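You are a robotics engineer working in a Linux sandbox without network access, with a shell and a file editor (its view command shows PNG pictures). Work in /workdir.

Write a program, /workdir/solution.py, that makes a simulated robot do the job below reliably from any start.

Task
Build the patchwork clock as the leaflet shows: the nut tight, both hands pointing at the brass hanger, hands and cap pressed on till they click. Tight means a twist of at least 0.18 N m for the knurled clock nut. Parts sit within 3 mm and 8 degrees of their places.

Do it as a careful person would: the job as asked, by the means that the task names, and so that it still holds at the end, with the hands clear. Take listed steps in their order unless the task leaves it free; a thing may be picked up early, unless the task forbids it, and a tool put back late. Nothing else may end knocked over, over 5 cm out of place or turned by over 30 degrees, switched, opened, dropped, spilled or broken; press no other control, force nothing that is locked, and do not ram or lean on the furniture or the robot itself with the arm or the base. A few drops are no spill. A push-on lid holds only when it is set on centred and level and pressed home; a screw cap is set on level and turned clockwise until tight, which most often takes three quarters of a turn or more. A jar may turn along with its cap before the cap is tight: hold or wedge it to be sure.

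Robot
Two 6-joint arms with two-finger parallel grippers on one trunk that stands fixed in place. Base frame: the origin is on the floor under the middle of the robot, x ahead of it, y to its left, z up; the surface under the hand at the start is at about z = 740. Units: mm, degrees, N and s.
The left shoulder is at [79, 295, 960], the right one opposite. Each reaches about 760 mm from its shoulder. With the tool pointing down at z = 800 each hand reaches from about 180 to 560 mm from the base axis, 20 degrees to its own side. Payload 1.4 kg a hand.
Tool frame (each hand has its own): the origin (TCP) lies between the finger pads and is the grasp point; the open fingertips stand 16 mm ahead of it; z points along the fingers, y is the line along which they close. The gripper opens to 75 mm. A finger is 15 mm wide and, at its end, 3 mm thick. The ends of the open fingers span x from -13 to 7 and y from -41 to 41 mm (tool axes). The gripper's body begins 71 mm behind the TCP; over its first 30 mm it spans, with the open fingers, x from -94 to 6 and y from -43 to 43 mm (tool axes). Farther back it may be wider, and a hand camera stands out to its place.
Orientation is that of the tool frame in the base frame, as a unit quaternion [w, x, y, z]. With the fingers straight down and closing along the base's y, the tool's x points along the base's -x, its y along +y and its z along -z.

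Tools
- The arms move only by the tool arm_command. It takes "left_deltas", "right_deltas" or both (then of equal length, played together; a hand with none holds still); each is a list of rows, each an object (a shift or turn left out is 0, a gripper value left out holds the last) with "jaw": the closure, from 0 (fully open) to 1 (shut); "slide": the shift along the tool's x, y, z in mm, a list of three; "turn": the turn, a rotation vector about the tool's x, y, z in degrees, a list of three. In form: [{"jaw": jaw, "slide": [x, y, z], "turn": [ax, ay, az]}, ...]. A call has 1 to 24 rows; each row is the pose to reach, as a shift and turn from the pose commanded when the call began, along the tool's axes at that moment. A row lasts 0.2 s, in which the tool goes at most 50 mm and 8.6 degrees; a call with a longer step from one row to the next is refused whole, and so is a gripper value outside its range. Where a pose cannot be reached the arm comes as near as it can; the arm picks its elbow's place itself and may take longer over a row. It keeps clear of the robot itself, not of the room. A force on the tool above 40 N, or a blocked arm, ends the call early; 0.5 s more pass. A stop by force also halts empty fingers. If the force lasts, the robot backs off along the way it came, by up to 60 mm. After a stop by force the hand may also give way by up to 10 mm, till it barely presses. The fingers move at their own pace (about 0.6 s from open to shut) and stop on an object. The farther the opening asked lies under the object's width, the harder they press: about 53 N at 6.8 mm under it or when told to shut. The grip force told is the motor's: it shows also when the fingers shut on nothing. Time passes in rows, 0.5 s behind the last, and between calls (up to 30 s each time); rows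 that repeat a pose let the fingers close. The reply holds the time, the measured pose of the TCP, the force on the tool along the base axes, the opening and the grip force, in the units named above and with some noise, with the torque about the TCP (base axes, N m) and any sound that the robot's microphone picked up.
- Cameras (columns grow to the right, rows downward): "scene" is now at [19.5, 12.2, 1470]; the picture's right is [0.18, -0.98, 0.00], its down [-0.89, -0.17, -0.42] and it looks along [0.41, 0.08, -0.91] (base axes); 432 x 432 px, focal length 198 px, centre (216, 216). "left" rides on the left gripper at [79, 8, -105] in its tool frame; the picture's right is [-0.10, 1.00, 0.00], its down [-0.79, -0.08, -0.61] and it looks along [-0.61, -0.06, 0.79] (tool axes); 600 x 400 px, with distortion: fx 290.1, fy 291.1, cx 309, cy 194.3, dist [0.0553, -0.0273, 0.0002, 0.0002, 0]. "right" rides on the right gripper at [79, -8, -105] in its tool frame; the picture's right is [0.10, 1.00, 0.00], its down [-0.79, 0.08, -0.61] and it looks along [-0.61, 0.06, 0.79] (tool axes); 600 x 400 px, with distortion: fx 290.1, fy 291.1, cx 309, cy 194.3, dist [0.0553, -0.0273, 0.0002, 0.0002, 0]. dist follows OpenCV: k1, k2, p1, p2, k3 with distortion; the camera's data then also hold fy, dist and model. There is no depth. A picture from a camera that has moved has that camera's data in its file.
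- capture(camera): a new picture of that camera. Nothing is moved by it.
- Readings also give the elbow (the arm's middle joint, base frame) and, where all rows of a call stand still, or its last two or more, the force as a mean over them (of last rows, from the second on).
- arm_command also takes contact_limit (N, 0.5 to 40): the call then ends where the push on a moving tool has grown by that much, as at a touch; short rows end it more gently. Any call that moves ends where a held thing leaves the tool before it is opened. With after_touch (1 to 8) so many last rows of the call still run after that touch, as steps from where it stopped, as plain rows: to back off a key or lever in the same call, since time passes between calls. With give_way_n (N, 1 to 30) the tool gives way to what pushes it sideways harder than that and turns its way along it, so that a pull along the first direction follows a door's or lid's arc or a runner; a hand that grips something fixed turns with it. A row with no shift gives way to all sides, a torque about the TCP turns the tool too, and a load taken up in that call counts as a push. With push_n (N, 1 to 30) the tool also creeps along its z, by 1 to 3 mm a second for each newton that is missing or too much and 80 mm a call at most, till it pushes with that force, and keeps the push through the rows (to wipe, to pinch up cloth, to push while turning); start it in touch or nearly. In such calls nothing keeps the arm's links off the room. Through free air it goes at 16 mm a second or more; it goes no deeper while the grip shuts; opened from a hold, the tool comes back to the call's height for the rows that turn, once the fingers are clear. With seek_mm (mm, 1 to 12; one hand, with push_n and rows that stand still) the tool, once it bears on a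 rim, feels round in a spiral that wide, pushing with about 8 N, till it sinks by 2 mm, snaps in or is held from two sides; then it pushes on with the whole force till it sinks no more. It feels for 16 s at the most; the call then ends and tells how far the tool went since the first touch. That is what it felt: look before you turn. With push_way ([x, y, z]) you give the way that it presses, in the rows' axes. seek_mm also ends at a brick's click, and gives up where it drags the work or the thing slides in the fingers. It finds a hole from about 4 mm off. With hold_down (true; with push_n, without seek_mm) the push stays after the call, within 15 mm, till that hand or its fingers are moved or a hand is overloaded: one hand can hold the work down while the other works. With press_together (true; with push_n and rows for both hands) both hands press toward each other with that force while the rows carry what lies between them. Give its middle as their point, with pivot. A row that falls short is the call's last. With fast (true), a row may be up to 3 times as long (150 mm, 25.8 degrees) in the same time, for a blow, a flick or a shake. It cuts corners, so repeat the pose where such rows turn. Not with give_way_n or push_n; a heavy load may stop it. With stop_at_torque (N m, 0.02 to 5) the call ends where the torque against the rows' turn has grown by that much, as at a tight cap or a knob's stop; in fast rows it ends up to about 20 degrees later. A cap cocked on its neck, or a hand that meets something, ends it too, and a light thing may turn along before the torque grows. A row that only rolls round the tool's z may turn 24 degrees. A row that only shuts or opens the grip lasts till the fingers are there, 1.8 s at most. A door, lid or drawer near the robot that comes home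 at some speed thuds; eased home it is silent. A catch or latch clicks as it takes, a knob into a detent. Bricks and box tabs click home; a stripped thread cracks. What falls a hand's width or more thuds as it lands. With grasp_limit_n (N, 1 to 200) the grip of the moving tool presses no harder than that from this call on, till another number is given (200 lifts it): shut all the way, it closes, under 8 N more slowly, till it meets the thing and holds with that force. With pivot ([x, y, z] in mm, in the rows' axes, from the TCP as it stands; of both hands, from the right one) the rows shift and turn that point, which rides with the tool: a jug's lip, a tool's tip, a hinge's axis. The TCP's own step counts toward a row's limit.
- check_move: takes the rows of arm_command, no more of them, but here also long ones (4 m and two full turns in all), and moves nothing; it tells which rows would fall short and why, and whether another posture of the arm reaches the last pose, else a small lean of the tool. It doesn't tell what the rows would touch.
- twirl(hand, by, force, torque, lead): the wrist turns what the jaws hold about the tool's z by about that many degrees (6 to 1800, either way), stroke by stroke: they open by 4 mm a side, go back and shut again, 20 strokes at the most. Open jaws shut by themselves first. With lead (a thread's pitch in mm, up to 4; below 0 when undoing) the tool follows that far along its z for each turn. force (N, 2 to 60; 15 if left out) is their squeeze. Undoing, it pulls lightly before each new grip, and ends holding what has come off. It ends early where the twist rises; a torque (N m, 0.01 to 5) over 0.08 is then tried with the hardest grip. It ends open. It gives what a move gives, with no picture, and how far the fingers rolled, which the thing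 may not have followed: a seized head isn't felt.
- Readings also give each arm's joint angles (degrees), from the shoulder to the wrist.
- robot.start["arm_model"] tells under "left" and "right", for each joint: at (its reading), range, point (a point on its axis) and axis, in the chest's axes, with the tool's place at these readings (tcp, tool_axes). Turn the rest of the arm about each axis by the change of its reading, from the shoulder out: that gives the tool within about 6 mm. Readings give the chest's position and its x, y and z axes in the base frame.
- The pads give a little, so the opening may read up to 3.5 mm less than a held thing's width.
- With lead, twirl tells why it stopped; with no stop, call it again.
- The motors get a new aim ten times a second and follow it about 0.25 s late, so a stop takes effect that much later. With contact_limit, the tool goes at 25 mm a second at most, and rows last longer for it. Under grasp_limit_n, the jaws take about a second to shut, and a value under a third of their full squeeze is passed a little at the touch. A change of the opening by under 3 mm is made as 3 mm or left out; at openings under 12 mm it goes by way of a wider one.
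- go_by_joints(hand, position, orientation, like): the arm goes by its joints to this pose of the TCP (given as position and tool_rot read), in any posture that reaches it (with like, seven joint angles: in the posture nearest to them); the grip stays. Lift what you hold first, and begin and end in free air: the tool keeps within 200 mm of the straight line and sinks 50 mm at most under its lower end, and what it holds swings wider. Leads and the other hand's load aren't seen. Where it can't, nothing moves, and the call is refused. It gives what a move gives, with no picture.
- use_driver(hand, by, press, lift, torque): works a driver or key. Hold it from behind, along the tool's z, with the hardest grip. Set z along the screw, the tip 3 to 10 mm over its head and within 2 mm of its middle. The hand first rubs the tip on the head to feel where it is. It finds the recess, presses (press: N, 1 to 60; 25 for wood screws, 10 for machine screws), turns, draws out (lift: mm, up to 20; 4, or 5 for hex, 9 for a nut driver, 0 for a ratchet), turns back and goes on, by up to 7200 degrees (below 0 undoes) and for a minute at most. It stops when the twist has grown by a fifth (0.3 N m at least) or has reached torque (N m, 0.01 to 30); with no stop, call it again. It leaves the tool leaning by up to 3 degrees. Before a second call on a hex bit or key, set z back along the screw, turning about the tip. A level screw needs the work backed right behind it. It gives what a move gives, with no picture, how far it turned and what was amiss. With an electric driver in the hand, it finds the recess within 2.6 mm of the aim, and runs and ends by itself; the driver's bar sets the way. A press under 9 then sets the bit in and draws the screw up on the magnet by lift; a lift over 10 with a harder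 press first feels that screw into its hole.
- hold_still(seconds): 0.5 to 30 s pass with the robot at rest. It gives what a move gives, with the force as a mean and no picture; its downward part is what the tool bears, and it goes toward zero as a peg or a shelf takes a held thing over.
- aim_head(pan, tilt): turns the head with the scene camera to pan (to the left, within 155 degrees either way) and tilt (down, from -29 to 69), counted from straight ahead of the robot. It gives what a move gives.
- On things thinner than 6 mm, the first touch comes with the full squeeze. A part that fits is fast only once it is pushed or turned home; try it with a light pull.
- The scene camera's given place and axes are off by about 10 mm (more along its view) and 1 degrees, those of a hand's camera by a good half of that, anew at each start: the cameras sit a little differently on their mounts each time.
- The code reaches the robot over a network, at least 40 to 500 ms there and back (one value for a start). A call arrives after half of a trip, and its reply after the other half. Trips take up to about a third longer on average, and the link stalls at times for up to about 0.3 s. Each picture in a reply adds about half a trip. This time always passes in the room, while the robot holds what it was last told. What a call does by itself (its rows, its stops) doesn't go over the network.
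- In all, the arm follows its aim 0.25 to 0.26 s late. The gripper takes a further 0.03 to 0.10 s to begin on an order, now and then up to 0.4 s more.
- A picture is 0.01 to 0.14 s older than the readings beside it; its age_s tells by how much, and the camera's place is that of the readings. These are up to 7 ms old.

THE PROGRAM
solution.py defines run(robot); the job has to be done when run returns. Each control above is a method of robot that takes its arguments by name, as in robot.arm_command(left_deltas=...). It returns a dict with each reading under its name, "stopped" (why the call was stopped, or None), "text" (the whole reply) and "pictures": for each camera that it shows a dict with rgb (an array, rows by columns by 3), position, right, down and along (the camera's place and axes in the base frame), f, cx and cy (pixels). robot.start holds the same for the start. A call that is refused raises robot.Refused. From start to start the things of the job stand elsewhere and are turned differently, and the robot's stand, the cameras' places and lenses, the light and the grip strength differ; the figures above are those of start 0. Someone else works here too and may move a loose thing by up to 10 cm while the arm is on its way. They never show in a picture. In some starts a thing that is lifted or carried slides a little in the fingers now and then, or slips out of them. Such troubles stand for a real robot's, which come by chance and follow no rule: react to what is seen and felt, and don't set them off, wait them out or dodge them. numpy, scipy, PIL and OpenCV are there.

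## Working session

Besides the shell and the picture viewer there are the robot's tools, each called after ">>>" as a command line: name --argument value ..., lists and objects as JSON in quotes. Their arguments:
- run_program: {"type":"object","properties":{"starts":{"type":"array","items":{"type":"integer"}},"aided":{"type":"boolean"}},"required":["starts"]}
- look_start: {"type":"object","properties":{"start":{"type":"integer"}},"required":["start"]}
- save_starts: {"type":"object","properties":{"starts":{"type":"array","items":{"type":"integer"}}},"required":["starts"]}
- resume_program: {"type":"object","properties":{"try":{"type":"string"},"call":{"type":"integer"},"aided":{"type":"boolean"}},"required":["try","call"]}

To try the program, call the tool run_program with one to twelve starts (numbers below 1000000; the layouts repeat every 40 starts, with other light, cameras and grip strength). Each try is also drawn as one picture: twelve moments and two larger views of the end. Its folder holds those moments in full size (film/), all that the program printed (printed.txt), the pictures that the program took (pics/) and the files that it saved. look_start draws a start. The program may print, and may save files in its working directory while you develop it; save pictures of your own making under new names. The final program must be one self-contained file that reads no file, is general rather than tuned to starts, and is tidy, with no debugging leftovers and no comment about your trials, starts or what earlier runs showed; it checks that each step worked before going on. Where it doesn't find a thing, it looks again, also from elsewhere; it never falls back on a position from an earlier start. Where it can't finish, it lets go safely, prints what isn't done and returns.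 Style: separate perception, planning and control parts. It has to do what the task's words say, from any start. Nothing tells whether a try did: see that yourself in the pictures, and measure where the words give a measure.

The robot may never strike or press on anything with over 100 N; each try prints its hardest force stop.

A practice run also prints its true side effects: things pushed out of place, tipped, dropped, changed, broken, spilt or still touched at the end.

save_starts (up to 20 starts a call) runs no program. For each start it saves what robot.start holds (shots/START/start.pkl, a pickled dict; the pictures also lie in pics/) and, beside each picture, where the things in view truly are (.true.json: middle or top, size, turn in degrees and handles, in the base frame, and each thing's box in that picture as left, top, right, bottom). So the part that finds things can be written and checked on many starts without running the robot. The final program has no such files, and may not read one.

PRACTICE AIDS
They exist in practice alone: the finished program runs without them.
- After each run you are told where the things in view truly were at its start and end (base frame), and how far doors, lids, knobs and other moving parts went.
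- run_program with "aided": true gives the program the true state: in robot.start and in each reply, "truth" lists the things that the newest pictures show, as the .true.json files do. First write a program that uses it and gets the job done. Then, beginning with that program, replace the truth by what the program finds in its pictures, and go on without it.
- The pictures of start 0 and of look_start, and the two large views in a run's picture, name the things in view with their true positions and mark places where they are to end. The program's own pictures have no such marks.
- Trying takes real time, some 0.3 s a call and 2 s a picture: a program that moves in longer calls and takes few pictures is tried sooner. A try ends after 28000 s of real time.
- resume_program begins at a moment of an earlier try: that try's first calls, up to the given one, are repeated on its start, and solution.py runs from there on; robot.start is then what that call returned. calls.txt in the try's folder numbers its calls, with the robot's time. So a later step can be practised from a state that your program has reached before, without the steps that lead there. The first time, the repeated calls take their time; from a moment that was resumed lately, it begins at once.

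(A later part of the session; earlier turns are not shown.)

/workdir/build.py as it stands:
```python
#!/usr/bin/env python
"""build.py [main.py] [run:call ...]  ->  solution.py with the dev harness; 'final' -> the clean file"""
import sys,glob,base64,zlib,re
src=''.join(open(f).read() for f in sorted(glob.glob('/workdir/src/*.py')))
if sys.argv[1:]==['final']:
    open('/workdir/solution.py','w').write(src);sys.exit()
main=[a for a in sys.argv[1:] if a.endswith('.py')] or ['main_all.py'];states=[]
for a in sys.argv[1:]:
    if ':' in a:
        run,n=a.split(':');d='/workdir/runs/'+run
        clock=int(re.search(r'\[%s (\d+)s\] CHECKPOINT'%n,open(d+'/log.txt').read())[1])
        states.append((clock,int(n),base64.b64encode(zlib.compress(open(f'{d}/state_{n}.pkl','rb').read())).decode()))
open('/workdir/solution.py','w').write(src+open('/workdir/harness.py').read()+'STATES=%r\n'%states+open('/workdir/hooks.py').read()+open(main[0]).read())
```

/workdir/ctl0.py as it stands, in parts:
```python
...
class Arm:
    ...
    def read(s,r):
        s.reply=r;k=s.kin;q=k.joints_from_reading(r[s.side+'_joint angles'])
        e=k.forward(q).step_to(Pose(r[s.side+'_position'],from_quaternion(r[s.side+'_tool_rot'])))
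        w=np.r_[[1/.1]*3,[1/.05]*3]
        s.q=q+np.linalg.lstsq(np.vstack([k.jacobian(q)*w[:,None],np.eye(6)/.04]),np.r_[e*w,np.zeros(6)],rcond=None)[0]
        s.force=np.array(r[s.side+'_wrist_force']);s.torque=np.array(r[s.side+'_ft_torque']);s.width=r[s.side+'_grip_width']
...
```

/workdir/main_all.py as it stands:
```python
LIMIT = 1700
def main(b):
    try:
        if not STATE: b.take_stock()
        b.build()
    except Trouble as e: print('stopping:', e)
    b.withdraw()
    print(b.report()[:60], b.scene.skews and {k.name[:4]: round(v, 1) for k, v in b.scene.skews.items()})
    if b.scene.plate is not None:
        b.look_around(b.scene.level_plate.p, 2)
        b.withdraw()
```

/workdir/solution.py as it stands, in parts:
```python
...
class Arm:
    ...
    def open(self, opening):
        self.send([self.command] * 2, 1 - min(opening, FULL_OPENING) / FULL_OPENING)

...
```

```bash
cd /workdir && rm -rf src_041 && cp -r src src_042 && ./build.py main_all.py && python -c "import ast;ast.parse(open('solution.py').read());print('ok')"
```

```text
ok
```

>>> run_program --starts '[40,42,44,46,47,48,51,56,54,57,45,43]' --aided true

```text
start 40: the program ran to its end; ended at 3157 s after 1429 calls; force stops 1, the hardest at 40 N; side effects: none; picture: runs/042_start40/film.png
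truly, at the start (base frame, mm): clock back plate middle [495.0, 125.0, 777.0], turned -90.0 degrees; red fabric petal middle [473.0, -235.0, 746.0], turned 21.0 degrees; yellow fabric petal middle [568.0, 270.0, 746.0], turned -33.0 degrees; green fabric petal middle [341.0, -296.0, 746.0], turned -148.0 degrees; blue fabric petal middle [540.0, 477.0, 746.0], turned -69.0 degrees; purple fabric petal middle [323.0, 296.0, 746.0], turned 106.0 degrees; pink fabric petal middle [436.0, -70.0, 746.0], turned 123.0 degrees; red fabric petal middle [322.0, 221.0, 746.0], turned -127.0 degrees; yellow fabric petal middle [652.0, -73.0, 746.0], turned 39.0 degrees; green fabric petal middle [412.0, 595.0, 746.0], turned -116.0 degrees; blue fabric petal middle [540.0, -56.0, 746.0], turned 114.0 degrees; purple fabric petal middle [323.0, 113.0, 746.0], turned 41.0 degrees; pink fabric petal middle [376.0, 450.0, 746.0], turned 78.0 degrees; centre medallion middle [412.0, 297.0, 744.0], turned 159.0 degrees; knurled clock nut middle [438.0, 379.0, 744.0], turned -96.0 degrees; short hour hand middle [352.0, -95.0, 743.0], turned 95.0 degrees
truly, at the end (base frame, mm): clock back plate middle [437.0, 151.0, 777.0], turned -86.0 degrees; red fabric petal middle [475.0, 153.0, 770.0], turned -88.0 degrees; yellow fabric petal middle [374.0, 173.0, 770.0], turned 64.0 degrees; green fabric petal middle [392.0, 194.0, 770.0], turned 33.0 degrees; blue fabric petal middle [419.0, 203.0, 770.0], turned 3.0 degrees; purple fabric petal middle [399.0, 102.0, 770.0], turned 153.0 degrees; pink fabric petal middle [378.0, 120.0, 770.0], turned 123.0 degrees; red fabric petal middle [369.0, 146.0, 770.0], turned 95.0 degrees; yellow fabric petal middle [470.0, 126.0, 770.0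], turned -117.0 degrees; green fabric petal middle [452.0, 106.0, 770.0], turned -148.0 degrees; blue fabric petal middle [426.0, 97.0, 770.0], turned -178.0 degrees; purple fabric petal middle [446.0, 198.0, 770.0], turned -28.0 degrees; pink fabric petal middle [466.0, 179.0, 770.0], turned -58.0 degrees; centre medallion middle [423.0, 150.0, 780.0], turned 143.0 degrees; knurled clock nut middle [423.0, 150.0, 788.0], turned 170.0 degrees; short hour hand middle [443.0, 151.0, 797.0], turned -86.0 degrees
the pink petal does not go onto its rib; trying again
the pink petal is no longer there; trying again
the left arm stopped: stopped in row 4 (left hand): the force on the tool passed its limit at 40 N (the readings are from after the stop); the commanded pose is now the measured one; trying again
the clock is built {'hour': 0.3, 'minu': 0.0}
calls 1429 clock 3157.1 cpu 149

start 42: the program ran to its end; ended at 3040 s after 1350 calls; force stops 0; side effects: none; picture: runs/042_start42/film.png
truly, at the start (base frame, mm): clock back plate middle [312.0, 87.0, 777.0], turned 87.0 degrees; red fabric petal middle [339.0, -404.0, 746.0], turned -119.0 degrees; yellow fabric petal middle [492.0, 118.0, 746.0], turned -108.0 degrees; green fabric petal middle [250.0, -95.0, 746.0], turned -158.0 degrees; blue fabric petal middle [551.0, 269.0, 746.0], turned 28.0 degrees; purple fabric petal middle [393.0, 250.0, 746.0], turned -106.0 degrees; pink fabric petal middle [551.0, -158.0, 746.0], turned 33.0 degrees; red fabric petal middle [293.0, 226.0, 746.0], turned 88.0 degrees; yellow fabric petal middle [509.0, -332.0, 746.0], turned -61.0 degrees; green fabric petal middle [401.0, 411.0, 746.0], turned -40.0 degrees; blue fabric petal middle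 [353.0, -122.0, 746.0], turned -100.0 degrees; purple fabric petal middle [596.0, -244.0, 746.0], turned 150.0 degrees; pink fabric petal middle [299.0, 303.0, 746.0], turned -158.0 degrees; centre medallion middle [601.0, 361.0, 744.0], turned -148.0 degrees; knurled clock nut middle [472.0, 22.0, 744.0], turned -178.0 degrees; short hour hand middle [196.0, -247.0, 743.0], turned 2.0 degrees
truly, at the end (base frame, mm): clock back plate middle [296.0, 98.0, 777.0], turned 89.0 degrees; red fabric petal middle [258.0, 99.0, 770.0], turned 90.0 degrees; yellow fabric petal middle [357.0, 70.0, 770.0], turned -122.0 degrees; green fabric petal middle [285.0, 145.0, 770.0], turned 29.0 degrees; blue fabric petal middle [312.0, 152.0, 770.0], turned -1.0 degrees; purple fabric petal middle [339.0, 144.0, 770.0], turned -30.0 degrees; pink fabric petal middle [358.0, 124.0, 770.0], turned -61.0 degrees; red fabric petal middle [364.0, 97.0, 770.0], turned -91.0 degrees; yellow fabric petal middle [265.0, 126.0, 770.0], turned 59.0 degrees; green fabric petal middle [337.0, 51.0, 770.0], turned -152.0 degrees; blue fabric petal middle [310.0, 44.0, 770.0], turned 179.0 degrees; purple fabric petal middle [283.0, 53.0, 770.0], turned 149.0 degrees; pink fabric petal middle [264.0, 72.0, 770.0], turned 119.0 degrees; centre medallion middle [311.0, 99.0, 780.0], turned 166.0 degrees; knurled clock nut middle [311.0, 98.0, 788.0], turned 86.0 degrees; short hour hand middle [173.0, -254.0, 743.0], turned 2.0 degrees
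the yellow petal does not go onto its rib; trying again
the hour hand does not show in the fingers; trying again
the hour hand is no longer there; trying again
the hour hand is no longer there; trying again
the hour hand is no longer there; trying again
the hour hand is no longer there; trying again
the hour hand is no longer there; trying again
the hour hand is no longer there; trying again
the hour hand is no longer there; trying again
the hour hand is no longer there; trying again
stopping: there is no headway with the hour hand
not done: fitting the hour hand, fitting the minute hand, fi {}
calls 1350 clock 3039.6 cpu 239

start 44: the program ran to its end; ended at 1949 s after 967 calls; force stops 0; side effects: none; picture: runs/042_start44/film.png
truly, at the start (base frame, mm): clock back plate middle [396.0, 107.0, 777.0], turned -90.0 degrees; red fabric petal middle [371.0, -37.0, 746.0], turned -151.0 degrees; yellow fabric petal middle [364.0, 437.0, 746.0], turned 110.0 degrees; green fabric petal middle [420.0, -150.0, 746.0], turned 80.0 degrees; blue fabric petal middle [506.0, 465.0, 746.0], turned -28.0 degrees; purple fabric petal middle [525.0, 333.0, 746.0], turned -178.0 degrees; pink fabric petal middle [513.0, -44.0, 746.0], turned -47.0 degrees; red fabric petal middle [214.0, 115.0, 746.0], turned -22.0 degrees; yellow fabric petal middle [551.0, 52.0, 746.0], turned 13.0 degrees; green fabric petal middle [294.0, 353.0, 746.0], turned 99.0 degrees; blue fabric petal middle [561.0, -276.0, 746.0], turned -52.0 degrees; purple fabric petal middle [228.0, -96.0, 746.0], turned -137.0 degrees; pink fabric petal middle [562.0, 160.0, 746.0], turned 2.0 degrees; centre medallion middle [359.0, 536.0, 744.0], turned 122.0 degrees; knurled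 clock nut middle [364.0, 327.0, 744.0], turned 52.0 degrees; short hour hand middle [353.0, -329.0, 743.0], turned 157.0 degrees
truly, at the end (base frame, mm): clock back plate middle [391.0, 113.0, 777.0], turned -87.0 degrees; red fabric petal middle [323.0, 110.0, 770.0], turned 94.0 degrees; yellow fabric petal middle [423.0, 88.0, 770.0], turned -118.0 degrees; green fabric petal middle [347.0, 157.0, 770.0], turned 33.0 degrees; blue fabric petal middle [374.0, 166.0, 770.0], turned 2.0 degrees; purple fabric petal middle [352.0, 65.0, 770.0], turned 153.0 degrees; pink fabric petal middle [331.0, 83.0, 770.0], turned 122.0 degrees; red fabric petal middle [430.0, 115.0, 770.0], turned -87.0 degrees; yellow fabric petal middle [329.0, 137.0, 770.0], turned 63.0 degrees; green fabric petal middle [405.0, 68.0, 770.0], turned -147.0 degrees; blue fabric petal middle [378.0, 59.0, 770.0], turned -177.0 degrees; purple fabric petal middle [401.0, 160.0, 770.0], turned -28.0 degrees; pink fabric petal middle [422.0, 141.0, 770.0], turned -57.0 degrees; centre medallion middle [377.0, 113.0, 780.0], turned 95.0 degrees; knurled clock nut middle [376.0, 112.0, 788.0], turned -17.0 degrees; short hour hand middle [397.0, 113.0, 797.0], turned -87.0 degrees
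the pink petal has moved; trying again
the clock is built {'minu': -0.3}
calls 967 clock 1949.1 cpu 108

start 46: the program ran to its end; ended at 2490 s after 1165 calls; force stops 1, the hardest at 40 N; side effects: none; picture: runs/042_start46/film.png
truly, at the start (base frame, mm): clock back plate middle [495.0, 75.0, 777.0], turned -90.0 degrees; red fabric petal middle [616.0, -193.0, 746.0], turned 92.0 degrees; yellow fabric petal middle [444.0, 287.0, 746.0], turned -1.0 degrees; green fabric petal middle [314.0, 49.0, 746.0], turned -43.0 degrees; blue fabric petal middle [625.0, 315.0, 746.0], turned 48.0 degrees; purple fabric petal middle [330.0, 449.0, 746.0], turned -160.0 degrees; pink fabric petal middle [510.0, -100.0, 746.0], turned -36.0 degrees; red fabric petal middle [580.0, 410.0, 746.0], turned 172.0 degrees; green fabric petal middle [377.0, 276.0, 746.0], turned 102.0 degrees; blue fabric petal middle [426.0, -132.0, 746.0], turned -72.0 degrees; purple fabric petal middle [330.0, -116.0, 746.0], turned -15.0 degrees; pink fabric petal middle [600.0, -87.0, 746.0], turned 173.0 degrees; centre medallion middle [314.0, 356.0, 744.0], turned -17.0 degrees; knurled clock nut middle [418.0, 466.0, 744.0], turned -149.0 degrees; short hour hand middle [328.0, -328.0, 743.0], turned 74.0 degrees; long minute hand middle [447.0, -294.0, 743.0], turned -128.0 degrees
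truly, at the end (base frame, mm): clock back plate middle [417.0, 119.0, 777.0], turned -86.0 degrees; red fabric petal middle [455.0, 122.0, 770.0], turned -85.0 degrees; yellow fabric petal middle [354.0, 141.0, 770.0], turned 64.0 degrees; green fabric petal middle [371.0, 162.0, 770.0], turned 34.0 degrees; blue fabric petal middle [397.0, 171.0, 770.0], turned 4.0 degrees; purple fabric petal middle [379.0, 69.0, 770.0], turned 154.0 degrees; pink fabric petal middle [446.0, 148.0, 770.0], turned -56.0 degrees; red fabric petal middle [349.0, 114.0, 770.0], turned 94.0 degrees; yellow fabric petal middle [450.0, 94.0, 770.0], turned -116.0 degrees; green fabric petal middle [432.0, 74.0, 770.0], turned -147.0 degrees; blue fabric petal middle [406.0, 64.0, 770.0], turned -176.0 degrees; purple fabric petal middle [425.0, 166.0, 770.0], turned -26.0 degrees; pink fabric petal middle [358.0, 87.0, 770.0], turned 124.0 degrees; centre medallion middle [402.0, 118.0, 780.0], turned -50.0 degrees; knurled clock nut middle [402.0, 118.0, 788.0], turned 141.0 degrees; short hour hand middle [422.0, 120.0, 797.0], turned -84.0 degrees
the blue petal has moved; trying again
the left arm stopped: stopped in row 5 (left hand): the force on the tool passed its limit at 40 N (the readings are from after the stop); the commanded pose is now the measured one; trying again
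the clock is built {'hour': 2.7, 'minu': 1.7}
calls 1165 clock 2489.6 cpu 119

start 47: the program ran to its end; ended at 2461 s after 1213 calls; force stops 0; side effects: none; picture: runs/042_start47/film.png
truly, at the start (base frame, mm): clock back plate middle [395.0, 75.0, 777.0], turned -90.0 degrees; red fabric petal middle [364.0, 242.0, 746.0], turned 121.0 degrees; yellow fabric petal middle [265.0, 241.0, 746.0], turned 11.0 degrees; green fabric petal middle [308.0, -185.0, 746.0], turned -2.0 degrees; purple fabric petal middle [196.0, 109.0, 746.0], turned 51.0 degrees; pink fabric petal middle [557.0, -175.0, 746.0], turned 39.0 degrees; red fabric petal middle [211.0, 321.0, 746.0], turned -95.0 degrees; yellow fabric petal middle [456.0, -433.0, 746.0], turned -57.0 degrees; green fabric petal middle [435.0, 480.0, 746.0], turned 29.0 degrees; blue fabric petal middle [291.0, -73.0, 746.0], turned -45.0 degrees; purple fabric petal middle [575.0, -289.0, 746.0], turned 53.0 degrees; pink fabric petal middle [255.0, 430.0, 746.0], turned -141.0 degrees; centre medallion middle [413.0, 385.0, 744.0], turned -135.0 degrees; knurled clock nut middle [319.0, 345.0, 744.0], turned -4.0 degrees; short hour hand middle [230.0, -236.0, 743.0], turned -57.0 degrees; long minute hand middle [311.0, -327.0, 743.0], turned 115.0 degrees
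truly, at the end (base frame, mm): clock back plate middle [391.0, 79.0, 777.0], turned -87.0 degrees; red fabric petal middle [323.0, 75.0, 770.0], turned 94.0 degrees; yellow fabric petal middle [423.0, 54.0, 770.0], turned -118.0 degrees; green fabric petal middle [405.0, 33.0, 770.0], turned -147.0 degrees; blue fabric petal middle [379.0, 24.0, 770.0], turned -177.0 degrees; purple fabric petal middle [400.0, 126.0, 770.0], turned -28.0 degrees; pink fabric petal middle [331.0, 48.0, 770.0], turned 124.0 degrees; red fabric petal middle [429.0, 81.0, 770.0], turned -88.0 degrees; yellow fabric petal middle [328.0, 102.0, 770.0], turned 63.0 degrees; green fabric petal middle [346.0, 123.0, 770.0], turned 33.0 degrees; blue fabric petal middle [373.0, 131.0, 770.0], turned 2.0 degrees; purple fabric petal middle [352.0, 30.0, 770.0], turned 154.0 degrees; pink fabric petal middle [420.0, 107.0, 770.0], turned -58.0 degrees; centre medallion middle [376.0, 78.0, 780.0], turned -176.0 degrees; knurled clock nut middle [376.0, 78.0, 788.0], turned -95.0 degrees; short hour hand middle [396.0, 80.0, 797.0], turned -85.0 degrees
the yellow petal has moved; trying again
the purple petal has moved; trying again
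the purple petal is no longer there; trying again
the purple petal has moved; trying again
the purple petal does not show in the fingers; trying again
the pink petal is no longer there; trying again
the clock is built {'minu': 1.0}
calls 1213 clock 2461.4 cpu 128

start 48: the program ran to its end; ended at 2261 s after 1027 calls; force stops 0; side effects: none; picture: runs/042_start48/film.png
truly, at the start (base frame, mm): clock back plate middle [504.0, 95.0, 777.0], turned 5.0 degrees; red fabric petal middle [269.0, -3.0, 746.0], turned -69.0 degrees; yellow fabric petal middle [357.0, 328.0, 746.0], turned 91.0 degrees; green fabric petal middle [336.0, -128.0, 746.0], turned 82.0 degrees; blue fabric petal middle [470.0, 356.0, 746.0], turned 36.0 degrees; purple fabric petal middle [274.0, 259.0, 746.0], turned 45.0 degrees; pink fabric petal middle [564.0, -240.0, 746.0], turned -18.0 degrees; yellow fabric petal middle [489.0, -111.0, 746.0], turned 141.0 degrees; green fabric petal middle [531.0, 271.0, 746.0], turned -159.0 degrees; blue fabric petal middle [259.0, -99.0, 746.0], turned -159.0 degrees; purple fabric petal middle [345.0, 13.0, 746.0], turned 10.0 degrees; pink fabric petal middle [292.0, 465.0, 746.0], turned 2.0 degrees; centre medallion middle [303.0, 156.0, 744.0], turned 61.0 degrees; knurled clock nut middle [541.0, 479.0, 744.0], turned -166.0 degrees; short hour hand middle [385.0, -260.0, 743.0], turned -131.0 degrees; long minute hand middle [268.0, -356.0, 743.0], turned 83.0 degrees
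truly, at the end (base frame, mm): clock back plate middle [437.0, 201.0, 777.0], turned -12.0 degrees; red fabric petal middle [423.0, 134.0, 770.0], turned 168.0 degrees; yellow fabric petal middle [470.0, 226.0, 770.0], turned -42.0 degrees; green fabric petal middle [485.0, 203.0, 770.0], turned -72.0 degrees; blue fabric petal middle [487.0, 175.0, 770.0], turned -102.0 degrees; purple fabric petal middle [394.0, 222.0, 770.0], turned 49.0 degrees; pink fabric petal middle [417.0, 237.0, 770.0], turned 19.0 degrees; red fabric petal middle [445.0, 239.0, 770.0], turned -12.0 degrees; yellow fabric petal middle [399.0, 147.0, 770.0], turned 138.0 degrees; green fabric petal middle [383.0, 169.0, 770.0], turned 109.0 degrees; blue fabric petal middle [382.0, 197.0, 770.0], turned 78.0 degrees; purple fabric petal middle [474.0, 150.0, 770.0], turned -132.0 degrees; pink fabric petal middle [451.0, 135.0, 770.0], turned -163.0 degrees; centre medallion middle [434.0, 186.0, 780.0], turned 45.0 degrees; knurled clock nut middle [434.0, 186.0, 788.0], turned 137.0 degrees; short hour hand middle [438.0, 206.0, 797.0], turned -12.0 degrees
the yellow petal has moved; trying again
the medallion is no longer there; trying again
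the clock is built {'hour': -0.2, 'minu': -0.3}
calls 1027 clock 2260.9 cpu 112

start 51: the program ran to its end; ended at 2264 s after 1088 calls; force stops 0; side effects: none; picture: runs/042_start51/film.png
truly, at the start (base frame, mm): clock back plate middle [395.0, 75.0, 777.0], turned -90.0 degrees; red fabric petal middle [466.0, -96.0, 746.0], turned -93.0 degrees; yellow fabric petal middle [409.0, 259.0, 746.0], turned -41.0 degrees; green fabric petal middle [256.0, -383.0, 746.0], turned 151.0 degrees; blue fabric petal middle [237.0, 198.0, 746.0], turned 87.0 degrees; purple fabric petal middle [385.0, 342.0, 746.0], turned -170.0 degrees; pink fabric petal middle [562.0, 213.0, 746.0], turned -19.0 degrees; red fabric petal middle [209.0, 406.0, 746.0], turned 178.0 degrees; yellow fabric petal middle [468.0, -180.0, 746.0], turned -83.0 degrees; green fabric petal middle [460.0, 510.0, 746.0], turned 154.0 degrees; blue fabric petal middle [237.0, 70.0, 746.0], turned 31.0 degrees; purple fabric petal middle [286.0, -73.0, 746.0], turned 129.0 degrees; pink fabric petal middle [465.0, 428.0, 746.0], turned 173.0 degrees; centre medallion middle [286.0, 465.0, 744.0], turned 69.0 degrees; knurled clock nut middle [550.0, 422.0, 744.0], turned -139.0 degrees; short hour hand middle [242.0, -213.0, 743.0], turned 30.0 degrees
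truly, at the end (base frame, mm): clock back plate middle [392.0, 79.0, 777.0], turned -88.0 degrees; red fabric petal middle [431.0, 81.0, 770.0], turned -87.0 degrees; yellow fabric petal middle [425.0, 54.0, 770.0], turned -117.0 degrees; green fabric petal middle [349.0, 123.0, 770.0], turned 33.0 degrees; blue fabric petal middle [379.0, 25.0, 770.0], turned -178.0 degrees; purple fabric petal middle [353.0, 31.0, 770.0], turned 152.0 degrees; pink fabric petal middle [422.0, 107.0, 770.0], turned -58.0 degrees; red fabric petal middle [324.0, 76.0, 770.0], turned 93.0 degrees; yellow fabric petal middle [330.0, 103.0, 770.0], turned 62.0 degrees; green fabric petal middle [406.0, 33.0, 770.0], turned -148.0 degrees; blue fabric petal middle [375.0, 132.0, 770.0], turned 2.0 degrees; purple fabric petal middle [402.0, 126.0, 770.0], turned -28.0 degrees; pink fabric petal middle [332.0, 50.0, 770.0], turned 122.0 degrees; centre medallion middle [378.0, 78.0, 780.0], turned 16.0 degrees; knurled clock nut middle [377.0, 79.0, 788.0], turned 132.0 degrees; short hour hand middle [398.0, 80.0, 797.0], turned -86.0 degrees
the right arm stopped: stopped in row 10 (right hand): the held thing left the tool; the commanded pose is now the measured one; trying again
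the clock is built {'minu': 0.1}
calls 1088 clock 2263.5 cpu 115

start 56: the program ran to its end; ended at 3385 s after 1634 calls; force stops 0; side effects: none; picture: runs/042_start56/film.png
truly, at the start (base frame, mm): clock back plate middle [372.0, 135.0, 777.0], turned -87.0 degrees; red fabric petal middle [373.0, -66.0, 746.0], turned -50.0 degrees; yellow fabric petal middle [422.0, 375.0, 746.0], turned 78.0 degrees; green fabric petal middle [277.0, -155.0, 746.0], turned -170.0 degrees; blue fabric petal middle [338.0, 505.0, 746.0], turned 119.0 degrees; purple fabric petal middle [318.0, 341.0, 746.0], turned 114.0 degrees; pink fabric petal middle [464.0, -143.0, 746.0], turned -57.0 degrees; red fabric petal middle [203.0, 180.0, 746.0], turned 110.0 degrees; yellow fabric petal middle [475.0, -299.0, 746.0], turned 95.0 degrees; green fabric petal middle [569.0, 152.0, 746.0], turned 92.0 degrees; blue fabric petal middle [357.0, -179.0, 746.0], turned -71.0 degrees; purple fabric petal middle [207.0, -26.0, 746.0], turned 138.0 degrees; pink fabric petal middle [461.0, 461.0, 746.0], turned -138.0 degrees; centre medallion middle [593.0, 509.0, 744.0], turned 64.0 degrees; knurled clock nut middle [482.0, 268.0, 744.0], turned 107.0 degrees; short hour hand middle [258.0, -297.0, 743.0], turned -11.0 degrees
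truly, at the end (base frame, mm): clock back plate middle [363.0, 149.0, 777.0], turned -84.0 degrees; red fabric petal middle [401.0, 152.0, 770.0], turned -85.0 degrees; yellow fabric petal middle [300.0, 169.0, 770.0], turned 67.0 degrees; green fabric petal middle [317.0, 190.0, 770.0], turned 37.0 degrees; blue fabric petal middle [343.0, 200.0, 770.0], turned 6.0 degrees; purple fabric petal middle [327.0, 99.0, 770.0], turned 155.0 degrees; pink fabric petal middle [391.0, 178.0, 770.0], turned -55.0 degrees; red fabric petal middle [295.0, 142.0, 770.0], turned 97.0 degrees; yellow fabric petal middle [397.0, 126.0, 770.0], turned -115.0 degrees; green fabric petal middle [379.0, 104.0, 770.0], turned -146.0 degrees; blue fabric petal middle [354.0, 95.0, 770.0], turned -176.0 degrees; purple fabric petal middle [370.0, 196.0, 770.0], turned -24.0 degrees; pink fabric petal middle [305.0, 116.0, 770.0], turned 126.0 degrees; centre medallion middle [347.0, 147.0, 780.0], turned 42.0 degrees; knurled clock nut middle [348.0, 147.0, 788.0], turned 144.0 degrees; short hour hand middle [368.0, 150.0, 797.0], turned -83.0 degrees
the minute hand does not go down the shaft; trying again
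the minute hand does not go down the shaft; trying again
the clock is built {'hour': 1.2, 'minu': 0.4}
calls 1634 clock 3385.0 cpu 168

start 54: the program ran to its end; ended at 2246 s after 1086 calls; force stops 1, the hardest at 40 N; side effects: none; picture: runs/042_start54/film.png
truly, at the start (base frame, mm): clock back plate middle [433.0, 141.0, 777.0], turned 178.0 degrees; red fabric petal middle [623.0, -16.0, 746.0], turned -117.0 degrees; yellow fabric petal middle [441.0, 464.0, 746.0], turned 87.0 degrees; green fabric petal middle [437.0, -383.0, 746.0], turned 52.0 degrees; blue fabric petal middle [568.0, 175.0, 746.0], turned -6.0 degrees; purple fabric petal middle [599.0, 509.0, 746.0], turned -161.0 degrees; pink fabric petal middle [522.0, -37.0, 746.0], turned -172.0 degrees; red fabric petal middle [342.0, 381.0, 746.0], turned -19.0 degrees; yellow fabric petal middle [640.0, 116.0, 746.0], turned 18.0 degrees; green fabric petal middle [487.0, 335.0, 746.0], turned -42.0 degrees; blue fabric petal middle [592.0, -97.0, 746.0], turned -99.0 degrees; purple fabric petal middle [522.0, -334.0, 746.0], turned 25.0 degrees; pink fabric petal middle [587.0, 349.0, 746.0], turned -172.0 degrees; centre medallion middle [402.0, 557.0, 744.0], turned 123.0 degrees; knurled clock nut middle [299.0, 233.0, 744.0], turned -10.0 degrees; short hour hand middle [353.0, -172.0, 743.0], turned 176.0 degrees
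truly, at the end (base frame, mm): clock back plate middle [418.0, 147.0, 777.0], turned 174.0 degrees; red fabric petal middle [414.0, 109.0, 770.0], turned 174.0 degrees; yellow fabric petal middle [452.0, 205.0, 770.0], turned -37.0 degrees; green fabric petal middle [371.0, 140.0, 770.0], turned 114.0 degrees; blue fabric petal middle [473.0, 156.0, 770.0], turned -97.0 degrees; purple fabric petal middle [463.0, 130.0, 770.0], turned -127.0 degrees; pink fabric petal middle [441.0, 113.0, 770.0], turned -157.0 degrees; red fabric petal middle [426.0, 215.0, 770.0], turned -7.0 degrees; yellow fabric petal middle [388.0, 119.0, 770.0], turned 144.0 degrees; green fabric petal middle [469.0, 183.0, 770.0], turned -67.0 degrees; blue fabric petal middle [367.0, 167.0, 770.0], turned 84.0 degrees; purple fabric petal middle [377.0, 193.0, 770.0], turned 53.0 degrees; pink fabric petal middle [398.0, 211.0, 770.0], turned 23.0 degrees; centre medallion middle [420.0, 162.0, 780.0], turned 100.0 degrees; knurled clock nut middle [420.0, 162.0, 788.0], turned -66.0 degrees; short hour hand middle [418.0, 141.0, 797.0], turned 174.0 degrees
the green petal has moved; trying again
the clock is built {'hour': 0.2, 'minu': -0.0}
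calls 1086 clock 2245.6 cpu 106

start 57: the program ran to its end; ended at 2707 s after 1325 calls; force stops 0; side effects: none; picture: runs/042_start57/film.png
truly, at the start (base frame, mm): clock back plate middle [555.0, 135.0, 777.0], turned -176.0 degrees; red fabric petal middle [594.0, -44.0, 746.0], turned 179.0 degrees; yellow fabric petal middle [345.0, 19.0, 746.0], turned -135.0 degrees; green fabric petal middle [432.0, -90.0, 746.0], turned -99.0 degrees; blue fabric petal middle [532.0, 330.0, 746.0], turned 38.0 degrees; purple fabric petal middle [370.0, 324.0, 746.0], turned 70.0 degrees; pink fabric petal middle [370.0, 91.0, 746.0], turned -93.0 degrees; yellow fabric petal middle [554.0, -159.0, 746.0], turned 86.0 degrees; green fabric petal middle [398.0, 237.0, 746.0], turned -10.0 degrees; blue fabric petal middle [570.0, -311.0, 746.0], turned -84.0 degrees; purple fabric petal middle [439.0, -257.0, 746.0], turned 65.0 degrees; pink fabric petal middle [349.0, 503.0, 746.0], turned 169.0 degrees; centre medallion middle [429.0, 448.0, 744.0], turned -163.0 degrees; knurled clock nut middle [685.0, 306.0, 744.0], turned -154.0 degrees; short hour hand middle [343.0, -143.0, 743.0], turned 10.0 degrees; long minute hand middle [330.0, -348.0, 743.0], turned 175.0 degrees
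truly, at the end (base frame, mm): clock back plate middle [434.0, 180.0, 777.0], turned -172.0 degrees; red fabric petal middle [440.0, 142.0, 770.0], turned -172.0 degrees; yellow fabric petal middle [453.0, 244.0, 770.0], turned -23.0 degrees; green fabric petal middle [390.0, 162.0, 770.0], turned 127.0 degrees; blue fabric petal middle [485.0, 202.0, 770.0], turned -83.0 degrees; purple fabric petal middle [383.0, 215.0, 770.0], turned 68.0 degrees; pink fabric petal middle [400.0, 237.0, 770.0], turned 38.0 degrees; red fabric petal middle [425.0, 248.0, 770.0], turned 8.0 degrees; yellow fabric petal middle [412.0, 145.0, 770.0], turned 157.0 degrees; green fabric petal middle [474.0, 227.0, 770.0], turned -53.0 degrees; blue fabric petal middle [379.0, 187.0, 770.0], turned 98.0 degrees; purple fabric petal middle [481.0, 175.0, 770.0], turned -113.0 degrees; pink fabric petal middle [465.0, 153.0, 770.0], turned -142.0 degrees; centre medallion middle [433.0, 195.0, 780.0], turned 161.0 degrees; knurled clock nut middle [432.0, 195.0, 788.0], turned 141.0 degrees; short hour hand middle [435.0, 174.0, 797.0], turned -172.0 degrees
the blue petal does not go onto its rib; trying again
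the clock is built {'hour': 2.7, 'minu': -1.1}
calls 1325 clock 2707.1 cpu 134

start 45: the program ran to its end; ended at 2701 s after 1138 calls; force stops 0; side effects: none; picture: runs/042_start45/film.png
truly, at the start (base frame, mm): clock back plate middle [411.0, 65.0, 777.0], turned -80.0 degrees; red fabric petal middle [440.0, -212.0, 746.0], turned -161.0 degrees; yellow fabric petal middle [589.0, 75.0, 746.0], turned -54.0 degrees; green fabric petal middle [389.0, -134.0, 746.0], turned 91.0 degrees; blue fabric petal middle [531.0, 217.0, 746.0], turned -88.0 degrees; purple fabric petal middle [473.0, 408.0, 746.0], turned 164.0 degrees; pink fabric petal middle [551.0, -100.0, 746.0], turned -16.0 degrees; red fabric petal middle [329.0, 304.0, 746.0], turned -97.0 degrees; green fabric petal middle [640.0, 218.0, 746.0], turned 142.0 degrees; blue fabric petal middle [633.0, -100.0, 746.0], turned -104.0 degrees; purple fabric petal middle [319.0, -411.0, 746.0], turned -150.0 degrees; pink fabric petal middle [646.0, 427.0, 746.0], turned 6.0 degrees; centre medallion middle [576.0, 312.0, 744.0], turned 132.0 degrees; knurled clock nut middle [618.0, 146.0, 744.0], turned -31.0 degrees; short hour hand middle [467.0, -292.0, 743.0], turned -68.0 degrees; long minute hand middle [478.0, -425.0, 743.0], turned -27.0 degrees
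truly, at the end (base frame, mm): clock back plate middle [398.0, 69.0, 777.0], turned -81.0 degrees; red fabric petal middle [436.0, 76.0, 770.0], turned -81.0 degrees; yellow fabric petal middle [334.0, 86.0, 770.0], turned 69.0 degrees; green fabric petal middle [350.0, 108.0, 770.0], turned 39.0 degrees; blue fabric petal middle [375.0, 119.0, 770.0], turned 9.0 degrees; purple fabric petal middle [365.0, 17.0, 770.0], turned 159.0 degrees; pink fabric petal middle [342.0, 34.0, 770.0], turned 129.0 degrees; red fabric petal middle [331.0, 58.0, 770.0], turned 100.0 degrees; yellow fabric petal middle [433.0, 48.0, 770.0], turned -112.0 degrees; green fabric petal middle [417.0, 26.0, 770.0], turned -142.0 degrees; blue fabric petal middle [392.0, 15.0, 770.0], turned -171.0 degrees; purple fabric petal middle [403.0, 117.0, 770.0], turned -21.0 degrees; pink fabric petal middle [425.0, 101.0, 770.0], turned -52.0 degrees; centre medallion middle [384.0, 67.0, 780.0], turned 98.0 degrees; knurled clock nut middle [383.0, 67.0, 788.0], turned -102.0 degrees; short hour hand middle [404.0, 70.0, 797.0], turned -80.0 degrees
the clock is built {'minu': 0.1}
calls 1138 clock 2701.0 cpu 115

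start 43: the program ran to its end; ended at 2516 s after 1250 calls; force stops 1, the hardest at 40 N; side effects: none; picture: runs/042_start43/film.png
truly, at the start (base frame, mm): clock back plate middle [505.0, 139.0, 777.0], turned -180.0 degrees; red fabric petal middle [260.0, -307.0, 746.0], turned 59.0 degrees; yellow fabric petal middle [466.0, 365.0, 746.0], turned -44.0 degrees; green fabric petal middle [573.0, -105.0, 746.0], turned 151.0 degrees; blue fabric petal middle [387.0, 511.0, 746.0], turned 49.0 degrees; purple fabric petal middle [336.0, 182.0, 746.0], turned -10.0 degrees; pink fabric petal middle [681.0, -188.0, 746.0], turned 46.0 degrees; red fabric petal middle [599.0, 415.0, 746.0], turned 165.0 degrees; yellow fabric petal middle [306.0, -27.0, 746.0], turned -32.0 degrees; green fabric petal middle [588.0, 336.0, 746.0], turned -70.0 degrees; blue fabric petal middle [520.0, -282.0, 746.0], turned 1.0 degrees; purple fabric petal middle [323.0, 89.0, 746.0], turned 38.0 degrees; pink fabric petal middle [273.0, 345.0, 746.0], turned -32.0 degrees; centre medallion middle [362.0, 398.0, 744.0], turned 3.0 degrees; knurled clock nut middle [494.0, 558.0, 744.0], turned -77.0 degrees; short hour hand middle [396.0, -116.0, 743.0], turned 55.0 degrees
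truly, at the end (base frame, mm): clock back plate middle [433.0, 147.0, 777.0], turned -172.0 degrees; red fabric petal middle [423.0, 215.0, 770.0], turned 8.0 degrees; yellow fabric petal middle [451.0, 212.0, 770.0], turned -22.0 degrees; green fabric petal middle [389.0, 130.0, 770.0], turned 128.0 degrees; blue fabric petal middle [484.0, 170.0, 770.0], turned -82.0 degrees; purple fabric petal middle [382.0, 182.0, 770.0], turned 68.0 degrees; pink fabric petal middle [464.0, 120.0, 770.0], turned -142.0 degrees; red fabric petal middle [438.0, 109.0, 770.0], turned -172.0 degrees; yellow fabric petal middle [411.0, 113.0, 770.0], turned 158.0 degrees; green fabric petal middle [473.0, 195.0, 770.0], turned -52.0 degrees; blue fabric petal middle [378.0, 154.0, 770.0], turned 98.0 degrees; purple fabric petal middle [481.0, 142.0, 770.0], turned -112.0 degrees; pink fabric petal middle [398.0, 204.0, 770.0], turned 38.0 degrees; centre medallion middle [431.0, 162.0, 780.0], turned -35.0 degrees; knurled clock nut middle [431.0, 162.0, 788.0], turned 125.0 degrees; short hour hand middle [433.0, 142.0, 797.0], turned -173.0 degrees
the left arm stopped: stopped in row 4 (left hand): the force on the tool passed its limit at 40 N (the readings are from after the stop); the commanded pose is now the measured one; trying again
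the clock is built {'hour': -1.8}
calls 1250 clock 2516.1 cpu 126
```

```bash
cd /workdir && W=220 ./lg 042_start42 "PLAN|TROUBLE|PULL|WIPED|SEARCH|INSPECT|STRAYS|sight|squeeze|TEXT| part " | grep -n "hour\|TROUBLE\|PULL\|WIPED\|SEARCH\|INSPECT\|STRAYS" | tail -70
```

```text
17:[86 210s] part hour hand [ 194.46 -269.84 740. ] 93
30:[291 644s] TROUBLE in fit_petal the yellow petal does not go onto its rib
31:[310 688s] SEARCH
32:[310 688s] INSPECT
33:[318 710s] STRAYS yellow petal [([492.37, 113.41, 739.96], 1, -18]
95:[931 1967s] TROUBLE in twist the left arm stopped: stopped in row 3 (left hand: the torque grew by the amount asked; the commanded pose is now the measured one
96:[941 1983s] PLAN (hour hand, right, lean, -25, exact, False, cramp 7, from, [ 194.46, -269.84, 740. ], to, [ 280.25, -117.75, 740. ], RELAY, q, [19., 33., 45., 38., -2., -6.], [44., 53., 1., 61., -3., -8.] 0.8s
100:[972 2042s] TROUBLE in measure the hour hand does not show in the fingers
101:[993 2090s] SEARCH
102:[993 2090s] INSPECT
103:[1001 2112s] STRAYS hour hand []
104:[1001 2112s] INSPECT
105:[1012 2140s] STRAYS hour hand []
106:[1041 2210s] STRAYS hour hand []
107:[1087 2336s] STRAYS hour hand []
108:[1134 2471s] STRAYS hour hand []
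109:[1134 2471s] PLAN (hour hand, right, lean, -25, exact, False, cramp 14, from, [ 173.73, -275.11, 740. ], to, [280.25, -97.75, 740. ], RELAY, q, [ 8., 30., 50., 35., 3., 5.], [40., 55., -3., 64., 5., 9.] 0.8s
111:[1138 2498s] TROUBLE in sight_part the hour hand is no longer there
112:[1138 2498s] SEARCH
113:[1138 2498s] INSPECT
114:[1145 2516s] STRAYS hour hand []
115:[1163 2563s] PLAN (hour hand, right, lean, -25, exact, False, cramp 17, from, [ 169.25, -274.57, 740. ], to, [280.25, -97.75, 740. ], RELAY, q, [ 7., 30., 51., 35., 3., 6.], [40., 55., -3., 64., 5., 9.] 0.8s
117:[1170 2582s] TROUBLE in sight_part the hour hand is no longer there
118:[1170 2582s] SEARCH
119:[1170 2582s] INSPECT
120:[1179 2603s] STRAYS hour hand [([ 168.29, -275.72, 738.98], 1, 92]
121:[1179 2603s] PLAN (hour hand, right, lean, -25, exact, False, cramp 17, from, [ 168.29, -275.72, 740. ], to, [280.25, -97.75, 740. ], RELAY, q, [ 8., 30., 52., 35., 3., 5.], [40., 55., -3., 64., 5., 9.] 0.9s
123:[1183 2613s] TROUBLE in sight_part the hour hand is no longer there
124:[1183 2613s] SEARCH
125:[1183 2613s] INSPECT
126:[1192 2634s] STRAYS hour hand [([ 168.46, -275.64, 739.06], 1, 92]
127:[1192 2634s] PLAN (hour hand, right, lean, -25, exact, False, cramp 26, from, [ 168.46, -275.64, 740. ], to, [ 280.25, -117.75, 740. ], RELAY, q, [-4., 29., 54., 33., 7., 15.], [32., 51., 6., 57., 10., 21.] 0.8s
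129:[1193 2634s] PLAN (hour hand, right, lean, -25, exact, False, cramp 27, from, [ 168.46, -275.64, 740. ], to, [ 260.25, -117.75, 740. ], RELAY, q, [19., 30., 52., 35., -2., -5.], [46., 51., 6., 59., -2., -6.] 0.8s
131:[1194 2634s] PLAN (hour hand, right, lean, -25, exact, False, cramp 17, from, [ 168.46, -275.64, 740. ], to, [280.25, -97.75, 740. ], RELAY, q, [ 8., 30., 52., 35., 3., 5.], [40., 55., -3., 64., 5., 9.] 0.6s
133:[1198 2646s] TROUBLE in sight_part the hour hand is no longer there
134:[1198 2646s] SEARCH
135:[1198 2646s] INSPECT
136:[1207 2667s] STRAYS hour hand [([ 167.22, -276.02, 738.24], 5, 91]
137:[1207 2667s] PLAN (hour hand, right, lean, -25, exact, False, cramp 18, from, [ 167.22, -276.02, 740. ], to, [280.25, -97.75, 740. ], RELAY, q, [ 7., 30., 52., 34., 3., 5.], [40., 55., -3., 64., 5., 9.] 0.6s
139:[1211 2677s] TROUBLE in sight_part the hour hand is no longer there
140:[1211 2677s] SEARCH
141:[1211 2677s] INSPECT
142:[1220 2698s] STRAYS hour hand [([ 168.53, -275.62, 739.59], 1, 92]
143:[1220 2698s] PLAN (hour hand, right, lean, -25, exact, False, cramp 17, from, [ 168.53, -275.62, 740. ], to, [280.25, -97.75, 740. ], RELAY, q, [ 8., 30., 52., 35., 3., 5.], [40., 55., -3., 64., 5., 9.] 0.6s
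145:[1224 2707s] TROUBLE in sight_part the hour hand is no longer there
146:[1224 2707s] SEARCH
147:[1224 2707s] INSPECT
148:[1232 2727s] STRAYS hour hand []
149:[1232 2727s] INSPECT
150:[1242 2752s] STRAYS hour hand []
151:[1290 2871s] STRAYS hour hand []
152:[1322 2953s] STRAYS hour hand []
153:[1322 2953s] PLAN (hour hand, right, lean, -25, exact, False, cramp 16, from, [ 169.74, -274.84, 740. ], to, [280.25, -97.75, 740. ], RELAY, q, [ 8., 30., 51., 35., 3., 5.], [40., 55., -3., 64., 5., 9.] 0.5s
155:[1325 2981s] TROUBLE in sight_part the hour hand is no longer there
156:[1325 2981s] SEARCH
157:[1325 2981s] INSPECT
158:[1334 3002s] STRAYS hour hand [([ 167.79, -275.82, 738.57], 2, 93]
159:[1334 3002s] PLAN (hour hand, right, lean, -25, exact, False, cramp 17, from, [ 167.79, -275.82, 740. ], to, [280.25, -97.75, 740. ], RELAY, q, [ 8., 30., 52., 35., 2., 5.], [40., 55., -3., 64., 5., 9.] 0.5s
161:[1338 3011s] TROUBLE in sight_part the hour hand is no longer there
```

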